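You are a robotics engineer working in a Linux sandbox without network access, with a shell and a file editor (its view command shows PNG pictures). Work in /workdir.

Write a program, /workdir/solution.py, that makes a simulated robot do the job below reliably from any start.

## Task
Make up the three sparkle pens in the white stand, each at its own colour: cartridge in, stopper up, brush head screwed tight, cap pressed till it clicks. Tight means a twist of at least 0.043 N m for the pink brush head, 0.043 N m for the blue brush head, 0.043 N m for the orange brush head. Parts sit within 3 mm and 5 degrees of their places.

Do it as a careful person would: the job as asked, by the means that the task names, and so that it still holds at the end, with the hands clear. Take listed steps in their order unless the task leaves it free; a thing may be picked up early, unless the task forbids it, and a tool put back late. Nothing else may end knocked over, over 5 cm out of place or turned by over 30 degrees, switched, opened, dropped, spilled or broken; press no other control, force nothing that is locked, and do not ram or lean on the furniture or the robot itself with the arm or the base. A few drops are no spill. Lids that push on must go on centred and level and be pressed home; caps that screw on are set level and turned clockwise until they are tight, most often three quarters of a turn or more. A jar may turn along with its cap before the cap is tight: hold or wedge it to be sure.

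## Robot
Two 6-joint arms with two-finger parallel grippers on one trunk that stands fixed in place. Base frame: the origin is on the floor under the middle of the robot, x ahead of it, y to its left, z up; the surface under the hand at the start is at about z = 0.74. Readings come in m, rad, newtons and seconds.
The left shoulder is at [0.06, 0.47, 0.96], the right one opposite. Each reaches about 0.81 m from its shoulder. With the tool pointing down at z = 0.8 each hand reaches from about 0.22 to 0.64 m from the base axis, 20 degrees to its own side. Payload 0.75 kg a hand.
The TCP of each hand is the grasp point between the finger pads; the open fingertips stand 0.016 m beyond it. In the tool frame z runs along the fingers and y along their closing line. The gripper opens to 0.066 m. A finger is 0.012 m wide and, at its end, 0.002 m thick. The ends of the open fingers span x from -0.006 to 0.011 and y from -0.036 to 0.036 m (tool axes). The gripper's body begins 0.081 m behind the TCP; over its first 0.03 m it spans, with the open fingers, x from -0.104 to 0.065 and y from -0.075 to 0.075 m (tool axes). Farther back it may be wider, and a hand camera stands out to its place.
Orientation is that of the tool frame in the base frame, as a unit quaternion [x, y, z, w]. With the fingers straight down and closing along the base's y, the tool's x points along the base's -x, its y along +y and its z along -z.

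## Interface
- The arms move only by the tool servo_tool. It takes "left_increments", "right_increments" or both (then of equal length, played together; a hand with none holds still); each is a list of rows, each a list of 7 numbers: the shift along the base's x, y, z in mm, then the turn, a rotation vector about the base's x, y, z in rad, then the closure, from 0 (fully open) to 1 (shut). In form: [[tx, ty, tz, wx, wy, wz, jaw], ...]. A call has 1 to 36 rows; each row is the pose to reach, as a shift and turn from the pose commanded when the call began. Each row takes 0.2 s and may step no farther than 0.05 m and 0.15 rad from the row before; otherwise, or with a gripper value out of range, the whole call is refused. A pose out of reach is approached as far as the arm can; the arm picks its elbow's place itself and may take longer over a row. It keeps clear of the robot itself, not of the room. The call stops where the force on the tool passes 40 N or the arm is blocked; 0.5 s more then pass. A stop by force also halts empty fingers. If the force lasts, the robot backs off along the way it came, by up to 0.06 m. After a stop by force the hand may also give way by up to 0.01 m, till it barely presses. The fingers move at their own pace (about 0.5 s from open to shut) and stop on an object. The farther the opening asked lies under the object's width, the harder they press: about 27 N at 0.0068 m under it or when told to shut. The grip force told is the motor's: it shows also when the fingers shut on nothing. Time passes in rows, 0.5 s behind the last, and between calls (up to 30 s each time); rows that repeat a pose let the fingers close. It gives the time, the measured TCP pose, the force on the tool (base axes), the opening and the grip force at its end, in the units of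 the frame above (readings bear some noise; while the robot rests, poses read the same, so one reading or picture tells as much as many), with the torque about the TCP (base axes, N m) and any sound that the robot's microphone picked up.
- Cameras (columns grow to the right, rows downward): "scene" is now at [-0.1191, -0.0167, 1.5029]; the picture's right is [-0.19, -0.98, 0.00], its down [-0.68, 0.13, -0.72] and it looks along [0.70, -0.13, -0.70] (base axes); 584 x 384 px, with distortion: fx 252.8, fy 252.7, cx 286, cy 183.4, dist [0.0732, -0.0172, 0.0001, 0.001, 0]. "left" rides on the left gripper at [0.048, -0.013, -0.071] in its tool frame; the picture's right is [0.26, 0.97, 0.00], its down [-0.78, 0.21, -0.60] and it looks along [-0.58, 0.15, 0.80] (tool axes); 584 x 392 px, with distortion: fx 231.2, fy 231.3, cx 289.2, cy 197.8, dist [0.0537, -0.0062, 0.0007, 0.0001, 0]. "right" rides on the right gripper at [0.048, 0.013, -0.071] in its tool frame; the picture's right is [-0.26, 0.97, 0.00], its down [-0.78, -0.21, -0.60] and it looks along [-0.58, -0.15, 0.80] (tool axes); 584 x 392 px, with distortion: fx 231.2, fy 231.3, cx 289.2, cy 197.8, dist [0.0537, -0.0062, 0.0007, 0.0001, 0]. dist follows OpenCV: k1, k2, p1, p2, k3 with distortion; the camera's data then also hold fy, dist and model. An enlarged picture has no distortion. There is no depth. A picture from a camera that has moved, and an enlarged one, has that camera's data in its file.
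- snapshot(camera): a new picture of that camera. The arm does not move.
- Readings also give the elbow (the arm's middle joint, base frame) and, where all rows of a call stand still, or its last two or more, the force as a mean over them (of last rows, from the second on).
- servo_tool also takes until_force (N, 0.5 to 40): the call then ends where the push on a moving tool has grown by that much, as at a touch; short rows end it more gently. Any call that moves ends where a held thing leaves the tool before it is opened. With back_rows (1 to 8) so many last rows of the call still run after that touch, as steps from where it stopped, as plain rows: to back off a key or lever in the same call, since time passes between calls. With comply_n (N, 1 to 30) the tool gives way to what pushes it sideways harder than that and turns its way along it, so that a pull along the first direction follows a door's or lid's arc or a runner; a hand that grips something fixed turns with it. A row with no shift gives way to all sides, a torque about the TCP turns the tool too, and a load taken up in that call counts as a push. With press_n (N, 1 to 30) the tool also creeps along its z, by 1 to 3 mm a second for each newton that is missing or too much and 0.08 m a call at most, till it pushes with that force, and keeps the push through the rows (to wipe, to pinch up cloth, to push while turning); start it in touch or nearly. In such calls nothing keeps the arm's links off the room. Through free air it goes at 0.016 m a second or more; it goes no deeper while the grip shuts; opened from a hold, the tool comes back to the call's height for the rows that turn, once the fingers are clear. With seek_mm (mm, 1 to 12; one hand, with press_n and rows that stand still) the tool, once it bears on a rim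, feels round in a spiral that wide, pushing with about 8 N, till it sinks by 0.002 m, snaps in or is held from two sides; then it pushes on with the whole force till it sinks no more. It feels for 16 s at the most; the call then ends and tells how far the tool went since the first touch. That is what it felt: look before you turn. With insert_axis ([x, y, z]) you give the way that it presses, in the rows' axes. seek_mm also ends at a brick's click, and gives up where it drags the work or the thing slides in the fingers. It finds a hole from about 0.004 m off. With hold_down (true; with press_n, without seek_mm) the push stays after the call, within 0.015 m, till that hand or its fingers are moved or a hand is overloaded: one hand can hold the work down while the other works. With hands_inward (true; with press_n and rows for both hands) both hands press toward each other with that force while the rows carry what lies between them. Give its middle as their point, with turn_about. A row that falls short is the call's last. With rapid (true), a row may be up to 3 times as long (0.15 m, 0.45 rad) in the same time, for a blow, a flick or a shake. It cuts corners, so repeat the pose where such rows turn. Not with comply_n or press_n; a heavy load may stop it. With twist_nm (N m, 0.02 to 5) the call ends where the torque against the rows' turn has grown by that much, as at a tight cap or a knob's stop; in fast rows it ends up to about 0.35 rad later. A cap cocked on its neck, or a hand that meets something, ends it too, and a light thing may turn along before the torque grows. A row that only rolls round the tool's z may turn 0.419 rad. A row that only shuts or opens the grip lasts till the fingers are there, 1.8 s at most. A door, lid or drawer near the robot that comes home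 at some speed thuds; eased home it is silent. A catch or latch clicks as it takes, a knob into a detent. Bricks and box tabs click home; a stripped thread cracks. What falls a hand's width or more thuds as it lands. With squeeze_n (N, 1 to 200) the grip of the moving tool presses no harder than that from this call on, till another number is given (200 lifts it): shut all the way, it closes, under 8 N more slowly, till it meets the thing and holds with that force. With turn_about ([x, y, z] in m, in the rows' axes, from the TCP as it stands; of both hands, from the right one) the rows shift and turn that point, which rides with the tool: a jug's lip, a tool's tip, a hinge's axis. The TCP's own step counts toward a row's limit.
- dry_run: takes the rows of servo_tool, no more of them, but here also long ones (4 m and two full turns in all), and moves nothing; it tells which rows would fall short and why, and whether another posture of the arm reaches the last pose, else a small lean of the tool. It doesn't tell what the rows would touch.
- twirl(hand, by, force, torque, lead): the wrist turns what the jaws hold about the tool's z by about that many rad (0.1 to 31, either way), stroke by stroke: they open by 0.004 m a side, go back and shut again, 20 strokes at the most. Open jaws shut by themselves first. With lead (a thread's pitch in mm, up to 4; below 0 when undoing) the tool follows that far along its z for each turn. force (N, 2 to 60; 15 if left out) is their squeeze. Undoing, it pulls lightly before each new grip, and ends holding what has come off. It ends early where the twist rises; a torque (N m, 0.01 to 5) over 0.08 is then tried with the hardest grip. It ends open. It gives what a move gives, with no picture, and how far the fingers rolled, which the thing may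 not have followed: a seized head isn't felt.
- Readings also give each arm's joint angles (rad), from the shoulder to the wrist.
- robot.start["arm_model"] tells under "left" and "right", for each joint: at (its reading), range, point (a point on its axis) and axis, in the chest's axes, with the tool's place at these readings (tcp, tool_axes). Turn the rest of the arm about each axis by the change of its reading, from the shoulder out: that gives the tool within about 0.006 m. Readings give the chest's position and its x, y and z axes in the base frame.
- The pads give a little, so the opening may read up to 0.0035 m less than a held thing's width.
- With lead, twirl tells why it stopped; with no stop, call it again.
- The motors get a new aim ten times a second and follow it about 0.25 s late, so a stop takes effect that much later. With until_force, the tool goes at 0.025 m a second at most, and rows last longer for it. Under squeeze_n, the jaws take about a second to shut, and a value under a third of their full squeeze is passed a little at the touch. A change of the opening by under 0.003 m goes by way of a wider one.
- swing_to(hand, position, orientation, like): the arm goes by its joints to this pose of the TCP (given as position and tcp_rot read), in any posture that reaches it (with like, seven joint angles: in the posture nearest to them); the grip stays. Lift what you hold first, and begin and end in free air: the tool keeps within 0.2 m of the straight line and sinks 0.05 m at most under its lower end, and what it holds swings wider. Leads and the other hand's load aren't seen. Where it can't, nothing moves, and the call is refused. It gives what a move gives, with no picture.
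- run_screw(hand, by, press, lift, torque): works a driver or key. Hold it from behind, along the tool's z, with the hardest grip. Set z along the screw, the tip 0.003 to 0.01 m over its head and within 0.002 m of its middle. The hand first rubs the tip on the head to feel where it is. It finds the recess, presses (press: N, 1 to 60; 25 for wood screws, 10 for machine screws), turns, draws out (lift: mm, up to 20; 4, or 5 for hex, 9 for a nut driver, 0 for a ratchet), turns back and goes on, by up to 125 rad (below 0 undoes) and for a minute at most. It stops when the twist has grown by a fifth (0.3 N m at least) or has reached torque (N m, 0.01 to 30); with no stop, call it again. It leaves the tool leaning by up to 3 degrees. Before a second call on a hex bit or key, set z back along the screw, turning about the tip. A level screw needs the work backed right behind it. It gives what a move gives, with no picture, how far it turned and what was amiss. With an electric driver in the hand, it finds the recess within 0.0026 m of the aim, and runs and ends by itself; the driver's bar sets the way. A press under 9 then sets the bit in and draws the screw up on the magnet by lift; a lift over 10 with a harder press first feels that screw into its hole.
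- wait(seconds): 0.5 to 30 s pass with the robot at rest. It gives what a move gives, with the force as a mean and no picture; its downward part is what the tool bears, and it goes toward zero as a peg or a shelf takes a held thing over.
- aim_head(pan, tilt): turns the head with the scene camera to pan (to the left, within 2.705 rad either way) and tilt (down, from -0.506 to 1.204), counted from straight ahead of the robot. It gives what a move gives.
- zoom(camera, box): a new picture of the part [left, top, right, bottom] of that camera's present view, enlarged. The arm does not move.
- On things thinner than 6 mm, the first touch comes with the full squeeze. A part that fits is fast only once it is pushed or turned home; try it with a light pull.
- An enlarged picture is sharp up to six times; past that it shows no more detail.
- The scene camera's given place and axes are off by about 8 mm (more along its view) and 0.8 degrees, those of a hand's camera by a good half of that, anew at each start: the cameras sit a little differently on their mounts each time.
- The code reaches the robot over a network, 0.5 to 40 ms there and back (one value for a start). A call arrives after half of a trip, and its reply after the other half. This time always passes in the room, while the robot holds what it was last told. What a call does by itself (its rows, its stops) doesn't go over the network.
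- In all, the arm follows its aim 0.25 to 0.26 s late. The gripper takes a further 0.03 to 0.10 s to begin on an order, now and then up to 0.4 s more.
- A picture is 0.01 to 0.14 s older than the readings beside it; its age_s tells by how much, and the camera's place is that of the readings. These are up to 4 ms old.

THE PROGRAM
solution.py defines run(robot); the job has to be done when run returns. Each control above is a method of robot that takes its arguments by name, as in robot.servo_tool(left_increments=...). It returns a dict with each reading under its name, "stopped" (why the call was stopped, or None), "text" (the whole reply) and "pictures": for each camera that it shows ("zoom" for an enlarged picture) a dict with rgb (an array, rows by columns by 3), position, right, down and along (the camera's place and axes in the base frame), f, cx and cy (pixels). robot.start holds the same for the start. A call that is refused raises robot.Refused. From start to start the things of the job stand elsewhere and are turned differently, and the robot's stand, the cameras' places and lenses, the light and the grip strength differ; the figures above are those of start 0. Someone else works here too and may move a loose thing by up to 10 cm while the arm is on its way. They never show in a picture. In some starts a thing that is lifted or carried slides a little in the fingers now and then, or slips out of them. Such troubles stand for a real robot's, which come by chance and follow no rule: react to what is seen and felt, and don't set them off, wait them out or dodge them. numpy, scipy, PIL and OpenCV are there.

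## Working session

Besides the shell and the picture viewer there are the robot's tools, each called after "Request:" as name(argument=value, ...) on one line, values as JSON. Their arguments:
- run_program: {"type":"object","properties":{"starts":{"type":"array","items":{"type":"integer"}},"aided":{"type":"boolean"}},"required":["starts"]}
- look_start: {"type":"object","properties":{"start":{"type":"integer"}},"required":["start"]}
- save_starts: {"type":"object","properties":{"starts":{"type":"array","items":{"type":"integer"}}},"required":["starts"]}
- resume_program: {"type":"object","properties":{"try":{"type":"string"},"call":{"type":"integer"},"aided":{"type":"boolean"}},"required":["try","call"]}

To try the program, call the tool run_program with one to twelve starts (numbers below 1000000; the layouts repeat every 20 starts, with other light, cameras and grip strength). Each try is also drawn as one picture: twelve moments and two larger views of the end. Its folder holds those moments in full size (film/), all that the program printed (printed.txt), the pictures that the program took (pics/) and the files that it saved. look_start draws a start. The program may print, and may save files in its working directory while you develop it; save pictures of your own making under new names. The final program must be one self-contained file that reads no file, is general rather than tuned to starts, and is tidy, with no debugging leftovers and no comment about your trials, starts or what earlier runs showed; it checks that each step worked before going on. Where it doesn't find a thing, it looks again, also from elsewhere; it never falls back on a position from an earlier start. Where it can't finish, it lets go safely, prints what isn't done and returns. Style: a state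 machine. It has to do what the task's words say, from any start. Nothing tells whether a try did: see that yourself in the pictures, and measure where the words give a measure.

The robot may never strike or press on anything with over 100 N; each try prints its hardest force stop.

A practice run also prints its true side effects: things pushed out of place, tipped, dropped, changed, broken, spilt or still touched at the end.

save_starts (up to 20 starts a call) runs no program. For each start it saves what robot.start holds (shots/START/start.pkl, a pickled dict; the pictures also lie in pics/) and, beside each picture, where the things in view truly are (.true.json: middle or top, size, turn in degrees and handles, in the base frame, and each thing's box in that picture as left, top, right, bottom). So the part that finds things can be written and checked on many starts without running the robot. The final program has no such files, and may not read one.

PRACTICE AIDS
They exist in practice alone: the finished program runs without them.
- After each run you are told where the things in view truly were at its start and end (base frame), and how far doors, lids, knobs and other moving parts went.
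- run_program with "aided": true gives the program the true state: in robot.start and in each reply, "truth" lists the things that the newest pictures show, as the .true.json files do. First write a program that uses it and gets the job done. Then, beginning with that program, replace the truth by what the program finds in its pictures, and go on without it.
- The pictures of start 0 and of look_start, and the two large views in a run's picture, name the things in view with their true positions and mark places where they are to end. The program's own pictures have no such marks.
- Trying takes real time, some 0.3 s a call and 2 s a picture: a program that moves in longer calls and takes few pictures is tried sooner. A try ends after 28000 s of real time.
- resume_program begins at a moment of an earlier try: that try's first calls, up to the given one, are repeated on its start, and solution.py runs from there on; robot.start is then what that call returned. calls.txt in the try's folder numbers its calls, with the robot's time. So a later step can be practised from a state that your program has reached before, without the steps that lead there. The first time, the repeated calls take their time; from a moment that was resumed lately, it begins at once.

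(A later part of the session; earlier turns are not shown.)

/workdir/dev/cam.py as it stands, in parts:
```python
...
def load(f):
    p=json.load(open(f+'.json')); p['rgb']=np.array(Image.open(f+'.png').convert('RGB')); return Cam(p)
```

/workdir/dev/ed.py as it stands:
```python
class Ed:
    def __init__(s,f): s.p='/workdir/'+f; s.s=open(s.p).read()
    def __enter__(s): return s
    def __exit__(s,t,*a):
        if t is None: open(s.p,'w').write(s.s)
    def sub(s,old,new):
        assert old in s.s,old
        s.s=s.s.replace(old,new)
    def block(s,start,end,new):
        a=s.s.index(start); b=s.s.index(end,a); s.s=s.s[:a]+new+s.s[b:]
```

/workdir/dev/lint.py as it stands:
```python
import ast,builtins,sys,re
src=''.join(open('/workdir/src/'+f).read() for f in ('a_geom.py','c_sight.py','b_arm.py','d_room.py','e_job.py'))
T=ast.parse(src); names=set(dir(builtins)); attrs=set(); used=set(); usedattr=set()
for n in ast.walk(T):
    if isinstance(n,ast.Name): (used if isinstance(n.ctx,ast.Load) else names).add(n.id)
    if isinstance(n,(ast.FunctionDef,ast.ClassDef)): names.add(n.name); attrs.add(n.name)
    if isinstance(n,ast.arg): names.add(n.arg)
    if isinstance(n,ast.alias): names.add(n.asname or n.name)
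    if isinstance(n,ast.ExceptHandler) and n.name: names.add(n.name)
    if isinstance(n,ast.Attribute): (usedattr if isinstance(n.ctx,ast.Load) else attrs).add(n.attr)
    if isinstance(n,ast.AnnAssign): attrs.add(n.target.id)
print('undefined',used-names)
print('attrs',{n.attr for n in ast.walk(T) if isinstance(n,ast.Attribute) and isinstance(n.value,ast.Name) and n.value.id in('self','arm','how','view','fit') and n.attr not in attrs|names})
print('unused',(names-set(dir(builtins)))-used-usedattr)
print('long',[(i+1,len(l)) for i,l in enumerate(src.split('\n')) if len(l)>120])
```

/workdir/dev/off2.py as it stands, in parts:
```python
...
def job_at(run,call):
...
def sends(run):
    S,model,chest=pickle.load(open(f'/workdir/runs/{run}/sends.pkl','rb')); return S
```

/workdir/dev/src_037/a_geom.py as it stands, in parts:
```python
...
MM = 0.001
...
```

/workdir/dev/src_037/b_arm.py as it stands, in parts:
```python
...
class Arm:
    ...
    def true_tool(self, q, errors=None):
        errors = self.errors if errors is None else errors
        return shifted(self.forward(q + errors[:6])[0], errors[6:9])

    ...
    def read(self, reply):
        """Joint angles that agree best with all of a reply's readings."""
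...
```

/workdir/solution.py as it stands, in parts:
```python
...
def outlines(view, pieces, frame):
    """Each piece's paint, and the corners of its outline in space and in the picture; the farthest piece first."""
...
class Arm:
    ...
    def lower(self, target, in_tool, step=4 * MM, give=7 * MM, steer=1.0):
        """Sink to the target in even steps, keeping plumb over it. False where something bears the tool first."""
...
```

```bash
cd /workdir && sed -n 1,400p src/e_job.py
```

```text
# ---------------------------------------------------------------- the job

class Handling(NamedTuple):
    """How a kind of part is gripped and put in. The last four are heights of its foot."""
    height: float           # of the grip above the part's foot
    high: float             # of a grip with the fingertips, for tight spots
    point: np.ndarray       # where the grip lies in the tool's frame
    opening: float
    squeeze: float
    play: float             # how far astray it may come to its place
    entry: float            # where it can first touch there
    caught: float           # where it is surely in
    release: float          # where it is let go
    seat: float             # where it rests then


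def handling(height, high, point, opening, squeeze, play, *levels):
    return Handling(height * MM, high * MM, np.array(point) * MM, opening * MM, squeeze, play * MM,
                    *(BOARD_Z + np.array(levels) * MM))


HANDLING = {
    "barrel": handling(66, 78, (4.5, 0, 5), 34, 25, 0.65, 30, 24, 8, 6),
    "cartridge": handling(77.5, 80, (5, 0, 9), 24, 14, 0.9, 99, 86, 37, 20.5),
    "head": handling(14, 29.5, (5, 0, 9), 34, 18, 0.9, 102.5, 97.5, 92, 93),
    "cap": handling(26, 34, (5, 0, 7), 32, 27, 1.5, 136, 118, 111, 108),
}
FINGERTIP = np.array([7.5, 0, 13]) * MM
HOVER = 25 * MM                     # a held part is measured this far above its place
THREAD, PITCH = 900, 2 * MM         # degrees from the thread's start to its end; its advance in a turn
NEAR_END = 120                      # the twist is felt from this many degrees before the thread's end to as many after
OVERTURN = THREAD + 540             # by this turn the fingers have long been slipping on a tight head
TIGHT_TORQUE = 0.043
SCREW_OPENING = 40 * MM
ACROSS_FLATS = 17.4 * MM            # a wider grip on a barrel is on its corners, where it may roll
ATTEMPTS = 8


class Grip(NamedTuple):
    tool: np.ndarray
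    point: np.ndarray       # where the part's axis is gripped, in the tool's frame
    opening: float
    radius: float           # of the part there


class Plan(NamedTuple):
    merit: float
    arm: Arm
    grip: Grip
    goal: np.ndarray        # the part's pose where it is let go
    aside: bool             # the goal is only a better place to take it from


def standoff(tool):
    """The pose from which the open fingers go round a part, and to which they leave it."""
    return shifted(tool, 25 * MM * UP - 35 * MM * tool[:3, 2])


def at_height(frame, z):
    return shifted(frame, (z - frame[2, 3]) * UP)


def around(frame, low, high, radius):
    """The corners of a box round a stretch of a part's axis."""
    return apply(frame, list(product((-radius, radius), (-radius, radius), (low, high))))


class Job:
    """The state machine: each state is a method that returns the next state."""

    def __init__(self, robot):
        self.robot = robot
        self.arms = [Arm(robot, "left"), Arm(robot, "right")]
        self.board = self.stand = self.scene_fix = None
        self.sockets, self.loose, self.mounted = {}, {}, {}
        self.fixtures = np.zeros((0, 4))
        self.steps, self.done, self.failures = [], set(), Counter()
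        self.part = self.plan = self.taken_from = None
        self.examined = self.misses = self.turned = 0
        self.felt_home = False
        self.dice = np.random.default_rng(0)

    def run(self):
        state, mishaps = self.clear_view, 0
        while state and mishaps < 80:
            try:
                state = state()
            except (Trouble, self.robot.Refused) as trouble:
                print(f"{' '.join(self.part or ['setting up'])}: {trouble}")
                self.failures[self.part] += 1
                state, mishaps = self.recover, mishaps + 1
        missing = [f"{colour} {kind}" for colour, kind in product(TINTS, SHAPES) if (colour, kind) not in self.done]
        print("Not done: " + ", ".join(missing) if missing else "All three pens are made up.")

    # what is known of the room

    @property
    def shape(self):
        return SHAPES[self.part[1]]

    @property
    def handling(self):
        return HANDLING[self.part[1]]

    def whim(self):
        """A little chance in each choice once something has gone wrong, so that it is not done the same way again."""
        return self.dice.uniform(0, 2 * min(self.failures[self.part] + self.misses // 2, 3))

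    def other(self, arm):
        return self.arms[arm is self.arms[0]]

    def surroundings(self, hands=(), ignore=(), hand_balls=HAND_BALLS):
        """The fixtures, the stand, the parts but for those to ignore, and hands at the given poses."""
        top = apply(self.stand, lattice(STAND_HALF - 2 * MM, 8 * MM)).reshape(-1, 3) - 3 * MM * UP
        balls = [self.fixtures, np.c_[top, np.full(len(top), 3 * MM)]]
        balls += [SHAPES[part[1]].balls(frame) for part, frame in {**self.loose, **self.mounted}.items()
                  if part not in ignore]
        balls += [np.c_[apply(tool, hand_balls[:, :3]), hand_balls[:, 3]] for tool in hands]
        return Surroundings(self.board, np.concatenate(balls))

    def due(self, part):
        """Whether the part that comes before this one in its pen is in place."""
        before = dict(zip(list(SHAPES)[1:], SHAPES)).get(part[1])
        return before is None or (part[0], before) in self.done

    def foreseen(self):
        """The job as it will be when all three pens stand with their heads on."""
        later = copy(self)
        later.mounted = {(colour, kind): at_height(upright(apply(self.stand, socket)), HANDLING[kind].seat)
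                         for colour, socket in self.sockets.items() for kind in ("barrel", "head")}
        return later

    def pen(self):
        return [part for part in self.mounted if part[0] == self.part[0]]

    def place(self):
        """The point over which the present part goes in."""
        colour, kind = self.part
        if kind == "barrel":
            return apply(self.stand, self.sockets[colour])
        if kind == "cap":
            return apply(self.mounted[colour, "head"], 25 * MM * UP)
        return apply(self.mounted[colour, "barrel"], SHAPES["barrel"].length * UP)

    def spot(self, view, colour, kinds, centre, reach):
        """The loose parts of one colour in a picture; its label and its other known parts are passed over."""
        label = np.array(list(product((-30, -11), (-19, 19), (2, -20)))) * MM + self.sockets[colour]
        known = [apply(self.stand, label)]
        for (tint, kind), frame in {**self.loose, **self.mounted}.items():
            if tint == colour and kind not in kinds:
                known.append(around(frame, 0, SHAPES[kind].length + 2 * MM, SHAPES[kind].radius + 1 * MM))
        return find_parts(view, self.board, colour, kinds, known, centre, reach)

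    def refine(self, views, frame, spin=0.15):
        """The present part's pose, from pictures that show it at rest near frame."""
        lying, barrel = is_lying(frame), self.part[1] == "barrel"
        rise = 1.5 if lying or frame[2, 3] > BOARD_Z + 2 * MM else 0.2
        spread = doubt(np.array([2.5, 2.5, rise]) * MM, 0.03 if lying else 0.012, spin if lying or barrel else 1e-4)
        return fit_outline(views, self.shape.shown(self.part[0], frame), frame, spread)

    def best_fit(self, views, guesses):
        spins = [upright(np.zeros(3), spin) for spin in ((0, 20, 40) if self.part[1] == "barrel" else [0])]
        return max((self.refine(views, guess @ spin) for guess, spin in product(guesses, spins)),
                   key=lambda fit: fit.support)

    def locate(self, views, frame):
        """The present part's pose, from pictures of where it was last seen. It may stand, lie or lean."""
        (colour, kind), shape, guesses = self.part, self.shape, [frame]
        for view in views:
            for guess in self.spot(view, colour, [kind], apply(frame, shape.middle), 0.06).values():
                guesses += [guess, *leaning(guess, shape, view.eye)] if shape.long and is_lying(guess) else [guess]
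        fit = self.best_fit(views, guesses)
        if shape.long and is_lying(fit.frame):
            fit = self.best_fit(views, [fit.frame, end_for_end(fit.frame, shape)])
        if fit.share < 0.35:
            del self.loose[self.part]
            raise Trouble("it is not where it was seen")
        return fit.frame

    def view_of(self, arm, frame, margin):
        return arm.look(self.board, around(frame, -margin, self.shape.length + margin, self.shape.radius + margin))

    # moving about

    def go(self, arm, target):
        if np.abs(gap(target, arm.tool)).max() > 0.012:
            arm.travel(self.surroundings([self.other(arm).tool]).route(arm, target))

    def parked(self, arm):
        return tool_pose(np.array([0.30, arm.sign * 0.56, 1.08]), arm.sign * 10, 0)

    def park(self, *arms):
        for arm in sorted(arms, key=lambda arm: -arm.sign * arm.tool[1, 3]):
            self.go(arm, self.parked(arm))

    def reach_round(self, arm, grasp, point):
        """From the stand-off, bring the open fingers round a part."""
        above = at_height(grasp, arm.tool[2, 3] - 15 * MM)
        arm.travel([above])
        arm.settle(above, point, within=1.5 * MM, height=4 * MM, tries=6)
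        free = arm.lower(grasp, point, step=7 * MM)
        if arm.miss(grasp, point)[2] < -5 * MM:
            raise Trouble("the fingers met something")
        if free:
            arm.settle(grasp, point, within=1.4 * MM, height=2 * MM, angle=0.03, tries=5)
        arm.relax()

    def let_go(self, arm):
        arm.carried = None
        arm.relax()
        arm.set_jaws(self.handling.opening)
        arm.travel([shifted(arm.tool, 20 * MM * UP), standoff(arm.tool)], pace=12 * MM)

    def watch(self, worker, tools, point):
        """Bring the other hand's camera to where it sees the point from across the worker's."""
        arm, ignore = self.other(worker), self.pen() + [self.part]
        room, sight = self.surroundings(tools), self.surroundings(tools[:1], ignore, HAND_BALLS[2:])
        along = heading_of(point - apply(tools[0], worker.mount[:3, 3]))
        options = []
        for heading, elevation, distance in product(range(-180, 180, 15), (30, 42), (0.19, 0.23, 0.28, 0.34)):
            tool, across = camera_on(arm, point, heading, elevation, distance), abs(np.sin(np.radians(heading - along)))
            if across > 0.4 and sight.in_sight(apply(tool, arm.mount[:3, 3]), point):
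                merit = room.merit(arm, [tool], OPENING, enough=50 * MM)
                stays = np.abs(gap(tool, arm.tool)).max() < 0.06
                merit += 12 * across - 30 * distance + elevation / 12 + 3 * stays + self.whim()
                options.append((merit, tool, stays))
        best = best_of(options)
        if best is None:
            self.park(arm)
            return [worker]
        if not best[2]:
            self.go(arm, best[1])
        if arm.jaw:
            arm.set_jaws(OPENING)
        return [worker, arm]

    # planning

    def grips(self, frame, makeshift):
        """The grips with level jaws on the present part. A makeshift one only serves to move it out of a tight spot."""
        how, lying = self.handling, is_lying(frame)
        holds = [(how.height, how.point, how.opening, self.shape.radius)]
        if makeshift:
            for height in np.linspace(7 * MM, how.height, 4 if self.shape.long else 2) if lying else [how.high]:
                radius = self.shape.radius_at(height - 4 * MM * (not lying))
                holds.append((height, how.point if lying else FINGERTIP, 2 * radius + 10 * MM, radius))
        for height, point, opening, radius in holds:
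            if lying:
                ways = product(heading_of(frame[:3, 2]) + np.array([0, 180]), range(-40, 51, 5))
            else:
                step = 60 if self.part[1] == "barrel" else 15
                ways = product(heading_of(frame[:3, 0]) + np.arange(0, 360, step), range(15, 51, 5))
            for heading, tilt in ways:
                if lying:
                    lean = np.radians(abs(tilt))
                    depth = (0.72 * self.shape.radius - 5 * MM * np.sin(lean)) / np.cos(lean)
                    point = np.array([how.point[0], 0, max(how.point[2], 17 * MM - depth)])
                yield Grip(tool_pose(apply(frame, height * UP), heading, tilt, point), point, opening, radius)

    def picks(self, frame, makeshift=False):
        """(merit, arm, grip) for every way to pick the present part up, the best first."""
        room, options = self.surroundings(ignore=[self.part]), []
        for arm, grip in product(self.arms, list(self.grips(frame, makeshift))):
            tools = [grip.tool, standoff(grip.tool), shifted(grip.tool, 35 * MM * UP)]
            merit = room.merit(arm, tools, grip.opening) - 2 * (grip.opening < self.handling.opening)
            options.append((merit + self.whim(), arm, grip))
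        return sorted((option for option in options if np.isfinite(option[0])), key=lambda option: -option[0])

    def shut_in(self, part):
        """Whether the pens, once they stand, will keep the hands from a small part that can be taken now."""
        frame, now = self.loose[part], copy(self)
        if SHAPES[part[1]].long or self.failures[part] > 3 or np.linalg.norm((frame - self.stand)[:3, 3]) > 0.16:
            return False
        now.part = part
        present, later = [max((pick[0] for pick in job.picks(frame, True)), default=-np.inf)
                          for job in (now, now.foreseen())]
        return later < min(5, present - 2)

    def goals(self, room, arm, held):
        """(merit, pose) for every way round in which the arm can put the part in, held so."""
        how = self.handling
        for spin in heading_of(self.stand[:3, 0]) + np.arange(0, 360, 60 if self.part[1] == "barrel" else 15):
            goal = at_height(upright(self.place(), spin), how.release)
            last = goal @ inverse(held)
            tools = [last, standoff(last), at_height(goal, how.entry + HOVER + 8 * MM) @ inverse(held)]
            yield room.merit(arm, tools, how.opening) + self.whim(), goal

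    def plan_direct(self, frame):
        """The best way to take the present part from frame to its place in one grip."""
        room, plans, tried = self.surroundings(ignore=self.pen() + [self.part]), [], set()
        for merit, arm, grip in self.picks(frame):
            held = inverse(grip.tool) @ frame
            lean = np.degrees(np.arctan2(-held[0, 2], -held[2, 2]))
            if (arm.side, round(lean / 5)) not in tried and abs(lean) < 96:
                tried.add((arm.side, round(lean / 5)))
                plans += [Plan(merit + onward - abs(lean - 28) / 12, arm, grip, goal, False)
                          for onward, goal in self.goals(room, arm, held)]
        return best_of(plans)

    def free_poses(self, arm, frame, held):
        """Poses on open board at which the arm can put the part down as it lay, the best first."""
        room, middle = self.surroundings(ignore=[self.part]), apply(frame, self.shape.middle)
        places = apply(self.board, lattice(BOARD_HALF - 50 * MM, 30 * MM)).reshape(-1, 3)
        space = np.minimum(cdist(places[:, :2], room.balls[:, :2]).min(1), places[:, 0] - DECK_EDGE - 40 * MM)
        liking = np.minimum(space, 70 * MM) - 0.1 * np.linalg.norm(places - [0.36, arm.sign * 0.12, BOARD_Z], axis=1)
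        rise, options = self.shape.middle[2], []
        if is_lying(frame):
            rise, axis = self.shape.radius, frame[:3, 2]
            frame = turned_about(frame, np.cross(axis, unit(axis * [1, 1, 0])), middle)
        for place, spin in product(places[np.argsort(-liking)[:8]], np.radians(range(0, 360, 30))):
            goal = shifted(turned_about(frame, UP * spin, middle), place + rise * UP - middle)
            tool = goal @ inverse(held)
            tools = [tool, standoff(tool), shifted(tool, HOVER * UP)]
            options.append((room.merit(arm, tools, self.handling.opening) + self.whim(), goal))
        return sorted((option for option in options if np.isfinite(option[0])), key=lambda option: -option[0])

    def plan_aside(self, frame):
        """A way to move the present part to where it can be taken from in one grip."""
        picks = sorted(self.picks(frame, True), key=lambda pick: -pick[0] - 6 * abs(pick[2].tool[2, 2]))
        then = self if self.due(self.part) else self.foreseen()
        for _, arm, grip in picks[:3]:
            plans = []
            for _, goal in self.free_poses(arm, frame, inverse(grip.tool) @ frame)[:24]:
                onward = then.plan_direct(goal)
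                if onward:
                    plans.append(Plan(onward.merit, arm, grip, goal, True))
            if plans:
                return best_of(plans)
        return None

    def viewpoints(self, frame):
        """(merit, arm, two poses) to examine the part from: a lying cap end on, other lying parts from the side."""
        room, sight = self.surroundings(), self.surroundings(ignore=[self.part])
        middle, along, kind = apply(frame, self.shape.middle), heading_of(frame[:3, 2]), self.part[1]
        headings = (along, along + 180) if kind == "cap" and is_lying(frame) else range(0, 360, 20)
        sides = (-22.5, 22.5) if kind == "barrel" else (-15, 15)    # two widths 45 degrees apart tell a hexagon's turn
        for arm, heading, elevation, distance in product(self.arms, headings, (35, 48), (0.17, 0.21, 0.26)):
            tools = [camera_on(arm, middle, heading + side, elevation, distance) for side in sides]
            clear = sum(sight.in_sight(apply(tool, arm.mount[:3, 3]), middle + 8 * MM * UP) for tool in tools)
            across = is_lying(frame) * abs(np.sin(np.radians(heading - along)))
            merit = room.merit(arm, tools, OPENING, enough=30 * MM) + 4 * clear + 8 * across - 40 * distance
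            yield merit + self.whim(), arm, tools

    def plan_strokes(self, centre):
        """The arm, and its tool's poses through the longest clear clockwise stroke about the head."""
        how, room, options = self.handling, self.surroundings(ignore=self.pen()), []
        for arm, tilt in product(self.arms, range(15, 51, 5)):
            tools = [tool_pose(centre, heading, tilt, how.point) for heading in range(180, -180, -10)]
            merits = [room.merit(arm, [tool], SCREW_OPENING) for tool in tools]
            for first, count in product(range(36), range(4, 11)):
                chosen = np.arange(first, first + count) % 36
                merit = min(merits[k] for k in chosen) + 12 * np.log(count - 1) - abs(tilt - 28) / 12
                options.append((merit, arm, [tools[k] for k in chosen]))
        for merit, arm, tools in sorted(options, key=lambda option: -option[0]):
            if np.isfinite(merit + room.merit(arm, [standoff(tools[0]), standoff(tools[-1])], SCREW_OPENING)):
                return arm, tools
        raise Trouble("neither hand can turn it")

    # states: setting up

    def clear_view(self):
        for arm in self.arms:
            arm.set_jaws(OPENING)
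            arm.travel([at_height(arm.tool, 1.05), self.parked(arm)])
        return self.find_board

    def find_board(self):
        """Find the board, and by its grid how the scene camera truly points."""
        ahead = np.array([0.42, 0.0, BOARD_Z])
        for pan, tilt in ((0, 0.85), (0.3, 0.85), (-0.3, 0.85), (0, 1.0), (0, 0.7)):
            self.robot.aim_head(pan=pan, tilt=tilt)
            wide = View(self.robot.snapshot(camera="scene")["pictures"]["scene"])
            wide.balance(upright(ahead))
            board, contrast = find_rectangle(wide, -wide.paint("wood"), ahead, 0.24, BOARD_HALF, 4 * MM, range(-10, 11))
            view = panorama(self.robot, wide, board)
            fit = fit_grid(view, board, True) if contrast > 0.2 else None
            if fit:
                view.frame = fit[0]
                view.balance(board)
                heading = heading_of(board[:3, 0])
                seen = find_rectangle(view, -view.paint("wood"), board[:3, 3], 0.24, BOARD_HALF, 4 * MM, [heading])[0]
                cells = np.round(apply(inverse(board), seen[:3, 3]) / GRID) * GRID
                shift = (view.told[:3, 3] - view.eye) * [1, 1, 0]
                self.board = upright(apply(board, cells) + shift, heading)
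                self.scene_fix = shifted(view.frame, shift) @ inverse(view.told)
                view.frame = self.scene_fix @ view.told
                if self.find_stand(view):
                    self.take_stock(view)
                    return self.calibrate
        raise Trouble("the board with the stand is not to be seen")

    def find_stand(self, view):
        """Note where the stand is, and which socket has which colour. False where it does not show."""
        centre, headings = at_height(self.board, STAND_Z)[:3, 3], heading_of(self.board[:3, 0]) + np.arange(-45, 46, 3)
        stand, contrast = find_rectangle(view, -view.paint("dim"), centre, 0.12, STAND_HALF, 2 * MM, headings)
        stand = max((stand, turned_about(stand, np.pi * UP, stand[:3, 3])), key=lambda s: label_colours(view, s).sum())
        labels = label_colours(view, stand)
        if contrast < 0.2 or labels.max(0).min() < 0.4 or len(set(labels.argmax(0))) < 3:
```

```bash
cd /workdir && sed -n 401,770p src/e_job.py
```

```text
            return False
        if self.stand is None or np.linalg.norm(stand[:3, 3] - self.stand[:3, 3]) > 6 * MM:
            self.mounted = {part: stand @ inverse(self.stand) @ frame for part, frame in self.mounted.items()}
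            self.stand, self.sockets = stand, dict(zip(TINTS, SOCKETS[labels.argmax(0)]))
        return True

    def take_stock(self, view):
        """Note where the fixtures and the loose parts are. A part that is hidden counts as where it was."""
        self.fixtures = find_fixtures(view, self.board)
        for colour in TINTS:
            kinds = [kind for kind in SHAPES if (colour, kind) not in self.mounted]
            for kind, frame in self.spot(view, colour, kinds, self.board[:3, 3], np.inf).items():
                self.loose[colour, kind] = frame

    def calibrate(self):
        """Learn from a few views of the grid how each hand truly lies; the labels tell one cell from the next."""
        labels = [(colour, apply(self.stand, socket + LABEL)) for colour, socket in self.sockets.items()]
        cells = lattice([2 * GRID] * 2, GRID).reshape(-1, 3) @ self.board[:3, :3].T
        for arm in self.arms:
            for x, y, z, heading, tilt in ((-120, 100, 170, -40, 5), (-80, 140, 170, -85, 5), (-130, 200, 150, 5, 15),
                                           (-80, 80, 140, -55, 40), (-130, 100, 150, -20, 30)):
                point = self.stand[:3, 3] + np.array([x, arm.sign * y, z]) * MM
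                arm.travel([tool_pose(point, arm.sign * heading, tilt)])
                view = arm.glance(self.board)
                fit = fit_grid(view, self.board, True)
                if fit:
                    view.frame = fit[0]
                    shown = [sum(label_shows(view, colour, label - cell) for colour, label in labels) for cell in cells]
                    if max(shown) > 1.4:
                        arm.calibrate(arm.q, shifted(fit[0], cells[np.argmax(shown)]), fit[1])
            if len(arm.sightings) < 3:
                raise Trouble(f"the {arm.side} hand's camera does not make out the grid")
            self.park(arm)
        for kind in SHAPES:
            source = np.mean([frame[:3, 3] for part, frame in self.loose.items() if part[1] == kind] or [UP], axis=0)
            distance = {colour: np.linalg.norm(apply(self.stand, s) - source) for colour, s in self.sockets.items()}
            self.steps += [(colour, kind) for colour in sorted(TINTS, key=distance.get, reverse=True)]
        return self.survey

    # states: finding a part

    def survey(self):
        """With the hands out of the way, choose the next part and look the board over."""
        self.park(*self.arms)
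        left = [part for part in self.steps
                if part not in self.done and self.due(part) and self.failures[part] < ATTEMPTS]
        if not left:
            return None
        self.part, self.examined, self.misses = left[0], 0, 0
        if self.part in self.mounted:
            return self.inspect
        view = panorama(self.robot, View(self.robot.snapshot(camera="scene")["pictures"]["scene"]), self.board)
        view.frame = self.scene_fix @ view.told
        view.balance(self.board)
        self.find_stand(view)
        self.take_stock(view)
        if self.part[1] == "barrel":
            self.part = next(filter(self.shut_in, self.loose), self.part)
        if self.part not in self.loose or self.failures[self.part] % 3 == 2:
            return self.search
        return self.examine if self.part[1] == "barrel" or is_lying(self.loose[self.part]) else self.choose_grasp

    def search(self):
        """Look for the part with the hands' cameras, place by place."""
        colour, kind = self.part
        kinds = [other for other in SHAPES if (colour, other) not in self.mounted]
        last = self.loose.pop(self.part, self.stand if self.taken_from is None else self.taken_from)[:3, 3]
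        places = apply(self.board, [(x, y, 0) for x in (-0.08, 0.11) for y in np.linspace(-0.36, 0.36, 6)])
        for place in sorted(places, key=lambda place: np.linalg.norm(place - last)):
            room = self.surroundings()
            best = best_of((room.merit(arm, [tool], OPENING, enough=40 * MM) + 4 * abs(tool[0, 1]), arm, tool)
                           for arm, heading in product(self.arms, range(-180, 180, 20))
                           for tool in [camera_on(arm, place, heading, 55, 0.27)])
            if best:
                _, arm, tool = best
                self.park(self.other(arm))
                self.go(arm, tool)
                arm.set_jaws(OPENING)
                view = arm.look(self.board, around(upright(place), 0, 0.05, 0.1))
                found = self.spot(view, colour, kinds, place, 0.14)
                if kind in found:
                    self.loose[self.part] = found[kind]
                    return self.examine
        self.failures[self.part] += 2
        raise Trouble("it is not to be found")

    def examine(self):
        """See from two sides how the part stands or lies, and how it is turned."""
        frame, kind = self.loose[self.part], self.part[1]
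        self.examined += 1
        if self.examined > 4:
            raise Trouble("it does not stay where it is seen")
        best = best_of(self.viewpoints(frame))
        if best is None:
            return self.choose_grasp
        _, arm, tools = best
        self.park(self.other(arm))
        arm.set_jaws(OPENING)
        views = []
        for tool in tools:
            self.go(arm, tool)
            views.append(self.view_of(arm, frame, 18 * MM))
        self.loose[self.part] = seen = self.locate(views, frame)
        if kind == "cap" and is_lying(seen):
            toward_eyes = unit((views[0].eye + views[1].eye - 2 * apply(frame, self.shape.middle)) * [1, 1, 0])
            if not is_lying(frame) or abs(seen[:3, 2] @ toward_eyes) < 0.8:
                return self.examine
            top_is_near = seen[:3, 2] @ toward_eyes > 0
            if end_is_closed(views, apply(seen, self.shape.length * top_is_near * UP), seen[:3, 2]) != top_is_near:
                self.loose[self.part] = end_for_end(seen, self.shape)
        return self.choose_grasp

    # states: bringing it to its place

    def choose_grasp(self):
        frame = self.loose[self.part]
        self.plan = self.due(self.part) and self.plan_direct(frame) or self.plan_aside(frame)
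        if self.plan is None:
            raise Trouble("neither hand can take it")
        return self.approach

    def approach(self):
        """Stand off the part, and see that it is still there."""
        arm, grip, frame = self.plan.arm, self.plan.grip, self.loose[self.part]
        self.park(self.other(arm))
        arm.set_jaws(grip.opening, squeeze_n=self.handling.squeeze)
        self.go(arm, standoff(grip.tool))
        fit = self.refine([self.view_of(arm, frame, 12 * MM)], frame, spin=0.02)
        point = apply(grip.tool, grip.point)
        shift = apply(fit.frame @ inverse(frame), point) - point
        if fit.share < 0.38 or np.linalg.norm(shift) > 6 * MM:
            return self.examine
        self.plan = self.plan._replace(grip=grip._replace(tool=shifted(grip.tool, shift)))
        self.loose[self.part] = shifted(frame, shift)
        return self.pick

    def pick(self):
        arm, grip, frame = self.plan.arm, self.plan.grip, self.loose[self.part]
        self.reach_round(arm, grip.tool, grip.point)
        arm.set_jaws(0)
        if not 1.3 * grip.radius < arm.width < 2 * grip.radius + 2 * MM:
            raise Trouble("the fingers did not close on it")
        if self.part[1] == "barrel" and arm.width > ACROSS_FLATS and not is_lying(frame) and self.examined < 3:
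            self.let_go(arm)
            self.loose[self.part], self.examined = frame @ upright(np.zeros(3), 30), self.examined + 1
            return self.choose_grasp
        self.taken_from, self.turned, self.felt_home = self.loose.pop(self.part), 0, False
        arm.carried = Carried(self.shape, inverse(grip.tool) @ frame)
        foot = arm.carried.held[:3, 3]
        for _ in range(4):
            arm.nudge(np.r_[arm.miss(grip.tool, foot)[:2], 9 * MM], foot)
        return self.put_aside if self.plan.aside else self.align

    def put_aside(self):
        arm, point = self.plan.arm, self.plan.grip.point
        tool = self.plan.goal @ inverse(arm.carried.held)
        self.go(arm, shifted(tool, HOVER * UP))
        arm.settle(shifted(tool, 18 * MM * UP), point, within=2 * MM, height=4 * MM, tries=4)
        arm.lower(shifted(tool, -1 * MM * UP), point, give=5 * MM, steer=0.6)
        self.loose[self.part], self.examined = self.plan.goal, 0
        self.let_go(arm)
        return self.examine if self.due(self.part) and not self.failures[self.part] else self.survey

    def holding_at(self, z):
        """The tool's pose that holds the part plumb over its place, with its foot at that height."""
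        heading = heading_of(self.plan.goal[:3, 0])
        if self.part[1] == "barrel":
            heading -= (heading - heading_of(self.stand[:3, 0]) + 30) % 60 - 30
        return at_height(upright(self.place(), heading), z) @ inverse(self.plan.arm.carried.held)

    def measure_place(self, views):
        colour, kind = self.part
        slack = np.array([2, 2, 0.2]) * MM
        if kind == "barrel":
            empty = [("dim", SOCKET + socket) for tint, socket in self.sockets.items()
                     if (tint, kind) not in self.mounted]
            fit = fit_outline(views, empty, self.stand, doubt(slack, 1e-4, 0.02))
        else:
            base = (colour, "head" if kind == "cap" else "barrel")
            frame = self.mounted[base]
            fit = fit_outline(views, SHAPES[base[1]].painted(colour, STAND_Z - frame[2, 3]), frame, doubt(slack, 0.012))
        if fit.share < 0.33:
            raise Trouble("its place is not to be made out")
        if kind == "barrel":
            self.stand = fit.frame
        else:
            self.mounted[base] = fit.frame

    def measure_hold(self, arm, views):
        """Find how the part sits in the fingers: it may have slid along their pads and swung between them."""
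        frame, (x, y, z), none = arm.tool @ arm.carried.held, arm.tool[:3, :3].T, np.zeros(3)
        spin = 0.12 if self.part[1] == "barrel" else 1e-4
        for wider in (1, 2.5):
            spread = np.c_[np.r_[x * 3 * MM * wider, none], np.r_[z * 3 * MM * wider, none], np.r_[y * 1 * MM, none],
                           np.r_[none, y * 0.05 * wider], np.r_[none, np.cross(y, UP) * 0.015], np.r_[none, UP * spin]]
            fit = fit_outline(views, self.shape.painted(self.part[0]), frame, spread, self.handling.height * UP)
            if fit.share > 0.4:
                arm.carried = Carried(self.shape, inverse(arm.tool) @ fit.frame)
                return np.linalg.norm(fit.frame[:3, 3] - frame[:3, 3])
        raise Trouble("it is not to be made out in the fingers")

    def align(self):
        """Hold the part over its place, and measure both with two cameras."""
        arm, how = self.plan.arm, self.handling
        for _ in range(3):
            hover, last = self.holding_at(how.entry + HOVER), self.holding_at(how.release)
            if not np.isfinite(self.surroundings(ignore=self.pen()).merit(arm, [hover, last], how.opening)):
                raise Trouble("it sits in the fingers so that it can't be put in")
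            self.go(arm, shifted(hover, 6 * MM * UP))
            entry = np.r_[self.place()[:2], how.entry]
            cameras = self.watch(arm, [hover, last, standoff(last)], entry + 10 * MM * UP)
            arm.settle(hover, arm.carried.held[:3, 3], within=1.5 * MM, height=3 * MM, tries=6)
            top = HOVER + min(self.shape.length, 60 * MM)
            views = [camera.look(self.board, around(upright(entry), -52 * MM, top, 14 * MM)) for camera in cameras]
            self.measure_place(views)
            if self.measure_hold(arm, views) < 4 * MM:
                break
        return self.insert

    def insert(self):
        """Come down plumb over the place. Where the part is astray just above the rim, rise and come down again."""
        arm, how, kind = self.plan.arm, self.handling, self.part[1]
        foot, gate = arm.carried.held[:3, 3], self.holding_at(how.entry + 1.5 * MM)
        for patience in np.linspace(1, 2, 7):
            arm.lower(gate, foot, give=12 * MM)
            if np.linalg.norm(arm.miss(gate, foot)[:2]) < patience * how.play:
                break
            arm.nudge(22 * MM * UP, foot)
        arm.lower(self.holding_at(how.caught - 4.5 * MM), foot, step=3.5 * MM, steer=0.8)
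        if apply(arm.tool, foot)[2] > how.caught:
            self.misses += 1
            arm.travel([self.holding_at(how.entry + HOVER)], pace=8 * MM)
            if self.misses % 4 == 0:
                raise Trouble("it does not go in")
            return self.align
        self.mounted[self.part] = at_height(arm.tool @ arm.carried.held, how.seat)
        if kind != "head":
            arm.lower(self.holding_at(how.release), foot, step=7 * MM, steer=0.4, give=10 * MM)
        if kind == "cap":
            return self.press
        self.let_go(arm)
        return self.inspect

    def press(self):
        """Push the cap down, a newton or so at a time, till it clicks."""
        arm, how = self.plan.arm, self.handling
        seated, foot, pushed = self.holding_at(how.seat), arm.carried.held[:3, 3], 0
        while not self.felt_home and pushed < 75 * MM and arm.miss(seated, foot)[2] < 7 * MM:
            before = arm.tool[2, 3]
            reply = arm.send([np.r_[0.5 * arm.miss(seated, foot)[:2], -3 * MM, 0, 0, 0]])
            self.felt_home = any(sound in reply["text"] for sound in ("snap", "click"))
            pushed += 3 * MM - (before - arm.tool[2, 3])
        self.let_go(arm)
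        return self.inspect

    def screw(self):
        """Turn the head stroke by stroke till it holds the fingers back by more than the torque that is asked.

        Fingers that slip for long roll off the collar, so the strokes are short near the thread's end. The wrist's
        friction differs with a stroke's length, so only the short ones are compared.
        """
        how = self.handling
        arm, tools = self.plan_strokes(np.r_[self.place()[:2], how.seat + 8.5 * MM])
        self.plan = self.plan._replace(arm=arm)
        self.park(self.other(arm))
        arm.set_jaws(SCREW_OPENING, squeeze_n=how.squeeze)
        self.go(arm, standoff(tools[0]))
        self.reach_round(arm, tools[0], how.point)
        at, twists = 0, []
        while not self.felt_home and self.turned < OVERTURN:
            if at > len(tools) - 3:
                arm.travel(tools[at - 1::-1])
                at = 0
            arm.settle(tools[at], how.point, within=1.5 * MM, height=2 * MM, angle=0.03, tries=5)
            arm.set_jaws(0)
            if abs(arm.width - 17.5 * MM) > 2.5 * MM:
                raise Trouble("the fingers did not close on it")
            stroke = tools[at + 1:][:max(2, (THREAD - NEAR_END - self.turned) // 10)]
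            at, self.turned = at + len(stroke), self.turned + 10 * len(stroke)
            lower = -arm.miss(tools[0], how.point)[2] - 1.5 * MM        # so as never to lift the head
            arm.travel([shifted(tool, lower * UP) for tool in stroke])
            if self.turned > THREAD - NEAR_END:
                twists.append(arm.twist())
            if self.turned >= THREAD + NEAR_END:
                self.felt_home = np.mean(twists[-5:]) - np.mean(twists[:5]) > TIGHT_TORQUE
            arm.set_jaws(SCREW_OPENING)
        self.let_go(arm)
        return self.inspect

    def measure_seat(self, z):
        """The pose of the part that has been put in, with its foot near that height, as both cameras see it."""
        arm, (colour, kind) = self.plan.arm, self.part
        frame = upright(np.r_[self.place()[:2], z], heading_of(self.mounted[self.part][:3, 0]))
        sunk = max(0, self.handling.entry - z) * self.shape.long
        points = around(frame, sunk - 8 * MM, self.shape.length + 14 * MM, 14 * MM)
        if np.linalg.norm(arm.tool[:3, 3] - points.mean(0)) > 0.2:
            self.watch(self.other(arm), [self.other(arm).tool], points.mean(0))
        views = [camera.look(self.board, points) for camera in self.watch(arm, [arm.tool], points.mean(0))]
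        pieces = [piece for piece in self.shape.painted(colour, sunk) if np.ptp(piece[1][:, 2]) > 0]
        for wider in (1, 3):
            spread = doubt(np.array([1.5, 1.5, 3]) * MM * wider, 0.03, 0.03 * (kind == "barrel") + 1e-4)
            fit = fit_outline(views, pieces, frame, spread, (sunk + self.shape.length) / 2 * UP)
            if fit.share > 0.36:
                return fit.frame
        del self.mounted[self.part]
        raise Trouble("it is not in its place")

    def inspect(self):
        """See whether the part sits where it belongs."""
        how, (colour, kind) = self.handling, self.part
        due = how.seat - PITCH * min(self.turned, THREAD) / 360
        self.mounted[self.part] = frame = self.measure_seat(due)
        sits = frame[2, 3] - due < (2.5 * MM if self.shape.long or kind == "cap" and self.felt_home else 1.3 * MM)
        if sits and (kind != "head" or self.felt_home or self.turned >= OVERTURN):
            self.done.add(self.part)
            print(f"{colour} {kind}: in place")
            return self.survey
        on_thread = kind == "head" and frame[2, 3] < how.seat + 2 * MM
        if not sits and (self.turned or not on_thread):
            self.failures[self.part] += 1
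            self.turned, self.felt_home = max(0, round((how.seat - frame[2, 3]) / PITCH * 360)), False
        if self.failures[self.part] >= ATTEMPTS:
            return self.survey
        if on_thread:
            return self.screw
        self.loose[self.part] = self.mounted.pop(self.part)
        return self.choose_grasp

    # states: when something has gone wrong

    def recover(self):
        """Draw back from the trouble. A part that is still in hand is kept; all else is let go."""
        if not self.steps:
            return self.clear_view if self.failures[None] < 3 else None
        arm = self.plan.arm if self.plan else None
        if arm and arm.carried and self.part not in self.mounted:
            if self.failures[self.part] < ATTEMPTS + 3:
                if apply(arm.tool, arm.carried.held[:3, 3])[2] < self.handling.entry + 15 * MM:
                    arm.travel([shifted(arm.tool, HOVER * UP)], pace=8 * MM)
                self.park(self.other(arm))
                return self.replan
            arm.carried = None
            arm.lower(at_height(arm.tool, BOARD_Z), self.plan.grip.point, give=5 * MM)
        for arm in self.arms:
            if arm.tool[2, 3] < 0.92 or arm.width < 20 * MM:
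                self.let_go(arm)
        return self.survey

    def replan(self):
        """Try the place from another side; where that has not helped, put the part down and take it afresh."""
        arm, failures, room = self.plan.arm, self.failures[self.part], self.surroundings(ignore=self.pen())
        onward = not self.plan.aside and best_of(self.goals(room, arm, arm.carried.held))
        if onward and failures % 3 and failures < ATTEMPTS:
            self.plan = self.plan._replace(goal=onward[1])
            return self.align
        aside = best_of(self.free_poses(arm, self.taken_from, arm.carried.held))
        if aside is None:
            raise Trouble("there is no room to put it down")
        self.plan = self.plan._replace(goal=aside[1], aside=True)
        return self.put_aside


def run(robot):
    Job(robot).run()
```

```bash
cd /workdir && grep -v "stock\|pano\|stops so far" runs/037_start109/log.txt | grep -B14 -A14 "EXC" | cut -c1-220; echo ------; grep -v "stock\|pano\|stops so far" runs/037_start112/log.txt | grep -B14 -A10 "EXC" | cut -c1-220
```

```text
[1400 t=1826 r=1619] choose_grasp ('blue', 'cap')
   plan 26.0 right h180 t45 -> h30 t45 aside=False open32 goal [546.5  22.8 863. ] ax[0. 0.] h-149.9
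[1400 t=1826 r=1620] approach ('blue', 'cap')
   fit#66 refine [ 383.5 -276.6  752. ] ax[-0.   0.2] h0.0 d[-0.  -0.4  0. ] share 0.78 len 76
   truth {'centre': [0.377, -0.279, 0.77], 'yaw': -180.0, 'tilt': 0, 'foot_top_z': [0.752, 0.788]}
[1406 t=1840 r=1627] pick ('blue', 'cap')
   settle True n1 miss[-0.5  0.3  1.7] rot[-0.1  0.2  0. ]
   lower True n5 miss[ 1.1 -0.1  0.7] F[1.2, 0.4, 2.2]
   settle True n0 miss[ 1.1 -0.1  0.7] rot[-0.3  1.4  0.3]
   shut 15.8 26.7N
[1419 t=1854 r=1635] align ('blue', 'cap')
   watch 2 h-75 t42 0.28
   settle True n2 miss[-0.6  0.1 -2.8] rot[-0.3 -0.  -0.2]
   fit#67 measure_place [547.1  23.1 839.8] ax[-0.2 -0.2] h-60.5 d[ 0.5  0.3 -0. ] share 0.29 len 38
   EXC Trouble('its place is not to be made out')
[1430 t=1877 r=1652] recover ('blue', 'cap')
[1431 t=1882 r=1655] replan ('blue', 'cap')
[1431 t=1882 r=1655] align ('blue', 'cap')
   watch 2 h-75 t42 0.28
   settle True n0 miss[-0.7  0.2 -2.7] rot[-0.2 -0.  -0.2]
   fit#68 measure_place [547.1  23.1 839.8] ax[-0.1 -0.2] h-60.5 d[ 0.5  0.3 -0.1] share 0.43 len 53
   fit#69 measure_hold [548.7  21.1 918.9] ax[-0.8 -1. ] h-149.8 d[ 0.6 -0.2  2. ] share 0.66 len 102
[1438 t=1890 r=1663] insert ('blue', 'cap')
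   lower True n8 miss[ 0.1 -0.4 -0. ] F[0.9, 0.2, 1.7]
   lower True n7 miss[0.1 0.7 0.2] F[0.7, 0.0, 1.9]
   lower True n2 miss[0.4 0.7 1.6] F[-1.1, -0.8, 1.8]
[1455 t=1905 r=1674] press ('blue', 'cap')
   !! right ['heard: snap']
[1468 t=1917 r=1688] inspect ('blue', 'cap')
------
   fit#34 refine [521.9 115.7 751.9] ax[-0.1 -0.3] h12.3 d[ 0.6  0.1 -0.1] share 0.58 len 141
   fit#35 refine [521.9 115.6 752. ] ax[-0.  -0.4] h19.9 d[ 0.6 -0.  -0. ] share 0.49 len 118
   fit#36 refine [519.9 116.4 751.9] ax[ 0.6 -0.4] h-1.7 d[-0.3  0.4 -0.1] share 0.47 len 112
   fit#37 refine [521.9 115.7 751.9] ax[-0.  -0.3] h12.3 d[ 1.6 -0.3 -0.1] share 0.58 len 141
   fit#38 refine [521.5 115.7 752. ] ax[ 0.1 -0.4] h20.7 d[ 1.2 -0.3 -0. ] share 0.49 len 119
   truth {'centre': [0.52, 0.13, 0.797], 'yaw': -90.0, 'tilt': 0, 'foot_top_z': [0.752, 0.842]}
[284 t=360 r=415] choose_grasp ('pink', 'barrel')
   plan 27.6 left h-108 t35 -> h-61 t35 aside=False open34 goal [487.6 -43.7 760. ] ax[0. 0.] h58.9
[284 t=360 r=415] approach ('pink', 'barrel')
   fit#39 refine [520.7 117.9 752. ] ax[ 0.1 -0.3] h11.3 d[-1.2  2.2  0. ] share 0.50 len 62
   truth {'centre': [0.52, 0.13, 0.797], 'yaw': -90.0, 'tilt': 0, 'foot_top_z': [0.752, 0.842]}
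[290 t=373 r=422] pick ('pink', 'barrel')
   settle True n5 miss[ 0.4  0.  -0.9] rot[0.1 0.4 0.1]
   lower False n3 miss[ -0.1   0.6 -29.2] F[-7.4, 2.8, -0.1]
   EXC Trouble('the fingers met something')
[299 t=381 r=426] recover ('pink', 'barrel')
[302 t=384 r=428] survey ('pink', 'barrel')
   truth {'centre': [0.52, 0.13, 0.797], 'yaw': -90.0, 'tilt': 0, 'foot_top_z': [0.752, 0.842]}
[316 t=390 r=447] examine ('pink', 'barrel')
   fit#40 refine [520.6 116.4 752. ] ax[ 0.2 -0.4] h-6.6 d[-0.5  0.4 -0. ] share 0.57 len 138
   fit#41 refine [519.5 116.6 752. ] ax[-0.4 -0.3] h16.6 d[-1.6  0.6  0. ] share 0.57 len 133
   fit#42 refine [520.5 116.6 751.9] ax[ 0.3 -0.5] h51.8 d[-0.7  0.6 -0.1] share 0.57 len 137
   fit#43 refine [520.6 116.5 751.9] ax[ 0.2 -0.4] h-6.6 d[-0.1  0.  -0.1] share 0.57 len 138
   fit#44 refine [519.6 116.6 752. ] ax[-0.1 -0.4] h9.7 d[-1.1  0.2 -0. ] share 0.51 len 121
   fit#45 refine [520.4 116.6 751.9] ax[ 0.4 -0.5] h51.8 d[-0.3  0.2 -0.1] share 0.57 len 137
```

```bash
cd /workdir && cat build.sh; cat dev/showfit.py; cat dev/t33.py; ls runs/037_start109
```

```text
#!/bin/bash
# usage: build.sh [python lines appended to the dev harness] ; build.sh final
cd /workdir
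cat src/a_geom.py src/c_sight.py src/b_arm.py src/d_room.py src/e_job.py > solution.py
if [ "$1" != final ]; then cat dev/log.py >> solution.py; echo "$1" >> solution.py; fi
python3 -m py_compile solution.py && wc -l solution.py
exec(open('/workdir/dev/off2.py').read())
run=sys.argv[1]; V,F=fits(run); ims=[]
for k in map(int,sys.argv[2:]):
    f=F[k]
    for n in f['views']:
        im=draw(V[n],[(f['pieces'],f['fit'][0])]); cv2.putText(im,f"{k} {f['who']} {f['fit'][1]:.2f}",(5,20),0,0.6,(255,255,0),2); ims.append(im)
save(ims,cols=2 if len(ims)<=4 else 3 if len(ims)%3==0 and len(ims)<7 else 4)
import sys
exec(open('dev/off2.py').read())
run,c0,c1=sys.argv[1],int(sys.argv[2]),int(sys.argv[3])
import pickle
S,_,_=pickle.load(open(f'runs/{run}/sends.pkl','rb'))
ch=pickle.load(open(f'runs/{run}/checks.pkl','rb'))
k=max(c for c in ch if c<=c0)
job=job_at(run,k)
if isinstance(job,tuple): job=job[0]
np.set_printoptions(suppress=True,precision=1,linewidth=220)
place=job.place()
for d in S:
    if c0<=d['call']<=c1:
        arm=job.arms[d['side']=='right']
        t=arm.true_tool(d['q2'],d['errors'])
        p=apply(t,HANDLING['head'].point)
        r=d['reply']; s=d['side']
        print(d['call'],d['who'],len(d['steps']),'jaw%.2f'%d['jaw'],'at',(p-np.r_[place[:2],BOARD_Z])/MM,'h%.0f'%heading_of(np.cross(t[:3,1],UP)),'roll%.1f'%np.degrees(t[2,1]),'w%.1f'%(r[s+'_grip_width']/MM),r[s+'_finger_force'],r[s+'_force'],r[s+'_torque'],'t%.1f'%r['clock'])
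calls.txt
checks.pkl
film
film.png
fits.pkl
log.txt
pics
printed.txt
sends.pkl
solution.py
```

```bash
cd /workdir && cat > dev/t47.py <<'EOF'
import sys
exec(open('dev/off2.py').read())
run,c0,c1=sys.argv[1],int(sys.argv[2]),int(sys.argv[3])
import pickle
S,_,_=pickle.load(open(f'runs/{run}/sends.pkl','rb'))
ch=pickle.load(open(f'runs/{run}/checks.pkl','rb'))
k=max(c for c in ch if c<=c0)
job=job_at(run,k)
if isinstance(job,tuple): job=job[0]
np.set_printoptions(suppress=True,precision=1,linewidth=220)
for d in S:
    if c0<=d['call']<=c1:
        arm=job.arms[d['side']=='right']
        t=arm.true_tool(d['q2'],d['errors'])
        r=d['reply']; s=d['side']
        print(d['call'],d['who'],len(d['steps']),np.array(d['steps'][-1][:3])/MM,'jaw%.2f'%d['jaw'],'at',t[:3,3]/MM,'q',np.round(d['q2'],4).tolist(),r[s+'_force'],'t%.1f'%r['clock'])
EOF
python3 dev/t47.py 037_start112 288 302
```

```text
288 ['glance', 'look'] 1 [0. 0. 0.] jaw0.48 at [526.3 133.  875.8] q [0.4239, 0.8318, 1.012, 0.5621, 1.3245, -1.6787] [-1.9, 1.3, 2.0] t373.1
291 ['travel', 'reach_round'] 2 [-10.4 -21.2 -17.8] jaw0.48 at [518.6 115.7 858.5] q [0.458, 0.8537, 1.0306, 0.5734, 1.2709, -1.6841] [-0.4, 0.1, 2.1] t374.4
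292 ['nudge', 'settle'] 1 [7.3 3.6 4.2] jaw0.48 at [520.  116.5 859.7] q [0.4541, 0.8654, 1.0051, 0.5732, 1.2953, -1.6826] [-8.1, 5.3, 0.9] t375.1
293 ['nudge', 'settle'] 1 [-2.9 -3.1  6.2] jaw0.48 at [521.4 118.6 855.5] q [0.4525, 0.8645, 1.0179, 0.5671, 1.2774, -1.6737] [8.7, -3.3, -1.2] t375.8
294 ['nudge', 'settle'] 2 [-0.7 -1.8  4.5] jaw0.48 at [521.3 118.4 855.7] q [0.4531, 0.8637, 1.0187, 0.5667, 1.2761, -1.6695] [5.4, -2.4, -2.8] t376.8
295 ['nudge', 'settle'] 2 [-0.5 -1.4  4.2] jaw0.48 at [522.3 116.4 860.8] q [0.4545, 0.8553, 1.0191, 0.5718, 1.271, -1.686] [10.6, -3.7, -2.0] t377.7
296 ['nudge', 'settle'] 1 [-1.5  0.4 -0.2] jaw0.48 at [520.2 116.8 861.5] q [0.4559, 0.8448, 1.0366, 0.5721, 1.2639, -1.6882] [9.9, -4.3, -1.3] t378.4
297 ['nudge', 'lower'] 2 [  1.3   4.9 -18. ] jaw0.48 at [519.1 117.4 853.2] q [0.4559, 0.8429, 1.07, 0.5811, 1.229, -1.7238] [3.9, -1.3, 0.2] t379.3
298 ['nudge', 'lower'] 2 [ 3.9 -1.5 -2.9] jaw0.48 at [520.8 116.3 853.7] q [0.4559, 0.8506, 1.0541, 0.5812, 1.2354, -1.7224] [-6.6, 3.1, 1.6] t380.2
299 ['lower', 'g'] 1 [0. 0. 4.] jaw0.48 at [520.6 116.3 853.9] q [0.4558, 0.8515, 1.0519, 0.5811, 1.239, -1.7206] [-7.4, 2.8, -0.1] t380.9
300 ['relax', 'let_go'] 1 [-1.7 -0.5  3. ] jaw0.48 at [520.2 116.3 854. ] q [0.4559, 0.8516, 1.0515, 0.5811, 1.2409, -1.719] [-3.7, 2.7, 0.3] t381.7
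301 ['set_jaws', 'g'] 2 [0. 0. 0.] jaw0.48 at [520.4 116.3 854.1] q [0.4557, 0.8514, 1.0515, 0.5817, 1.2406, -1.7189] [-2.4, 0.9, -0.9] t382.6
302 ['travel', 'let_go'] 7 [ 8.8 21.9 64.3] jaw0.48 at [526.3 135.1 908.4] q [0.4211, 0.7781, 1.0014, 0.5548, 1.3598, -1.6719] [0.9, -1.2, -3.5] t384.5
```

```bash
cd /workdir && python3 - <<'EOF'
exec(open('dev/ed.py').read())
with Ed('src/e_job.py') as e:
    e.sub("free = arm.lower(grasp, point, step=7 * MM)","free = arm.lower(grasp, point, step=7 * MM, give=9 * MM)")
EOF
python3 dev/lint.py; ./build.sh final; cp solution.py dev/final_038.py; head -20 solution.py
```

```text
undefined set()
attrs set()
unused {'__init__', '_'}
long []
1746 solution.py
from collections import Counter
from copy import copy
from functools import lru_cache
from itertools import product
from typing import NamedTuple

import cv2
import numpy as np
from scipy.ndimage import gaussian_filter1d
from scipy.spatial import ConvexHull
from scipy.spatial.distance import cdist
from scipy.spatial.transform import Rotation

MM = 0.001
UP = np.array([0.0, 0.0, 1.0])
BOARD_Z = 0.752            # the board's face; all heights are reckoned from it
TABLE_Z = BOARD_Z - 12 * MM
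BOARD_HALF = np.array([165, 360]) * MM
GRID = 25.4 * MM           # pitch of the grid printed on the board
```

```bash
cd /workdir && python3 - <<'EOF'
s=open('src/a_geom.py').read()
doc='''"""Make up the three sparkle pens in the white stand, each in the socket of its own colour.

The cameras are posed by the grid on the board, and the parts are found by fitting their outlines. The barrels go in
first, then the cartridges, the brush heads and the caps. Each part is measured over its place by both hands' cameras
before it goes in, and again afterwards. Job is the state machine.
"""
'''
open('src/a_geom.py','w').write(doc+s)
EOF
python3 dev/lint.py; ./build.sh final; cp solution.py dev/final_038.py
```

```text
undefined set()
attrs set()
unused {'__init__', '_'}
long []
1752 solution.py
```

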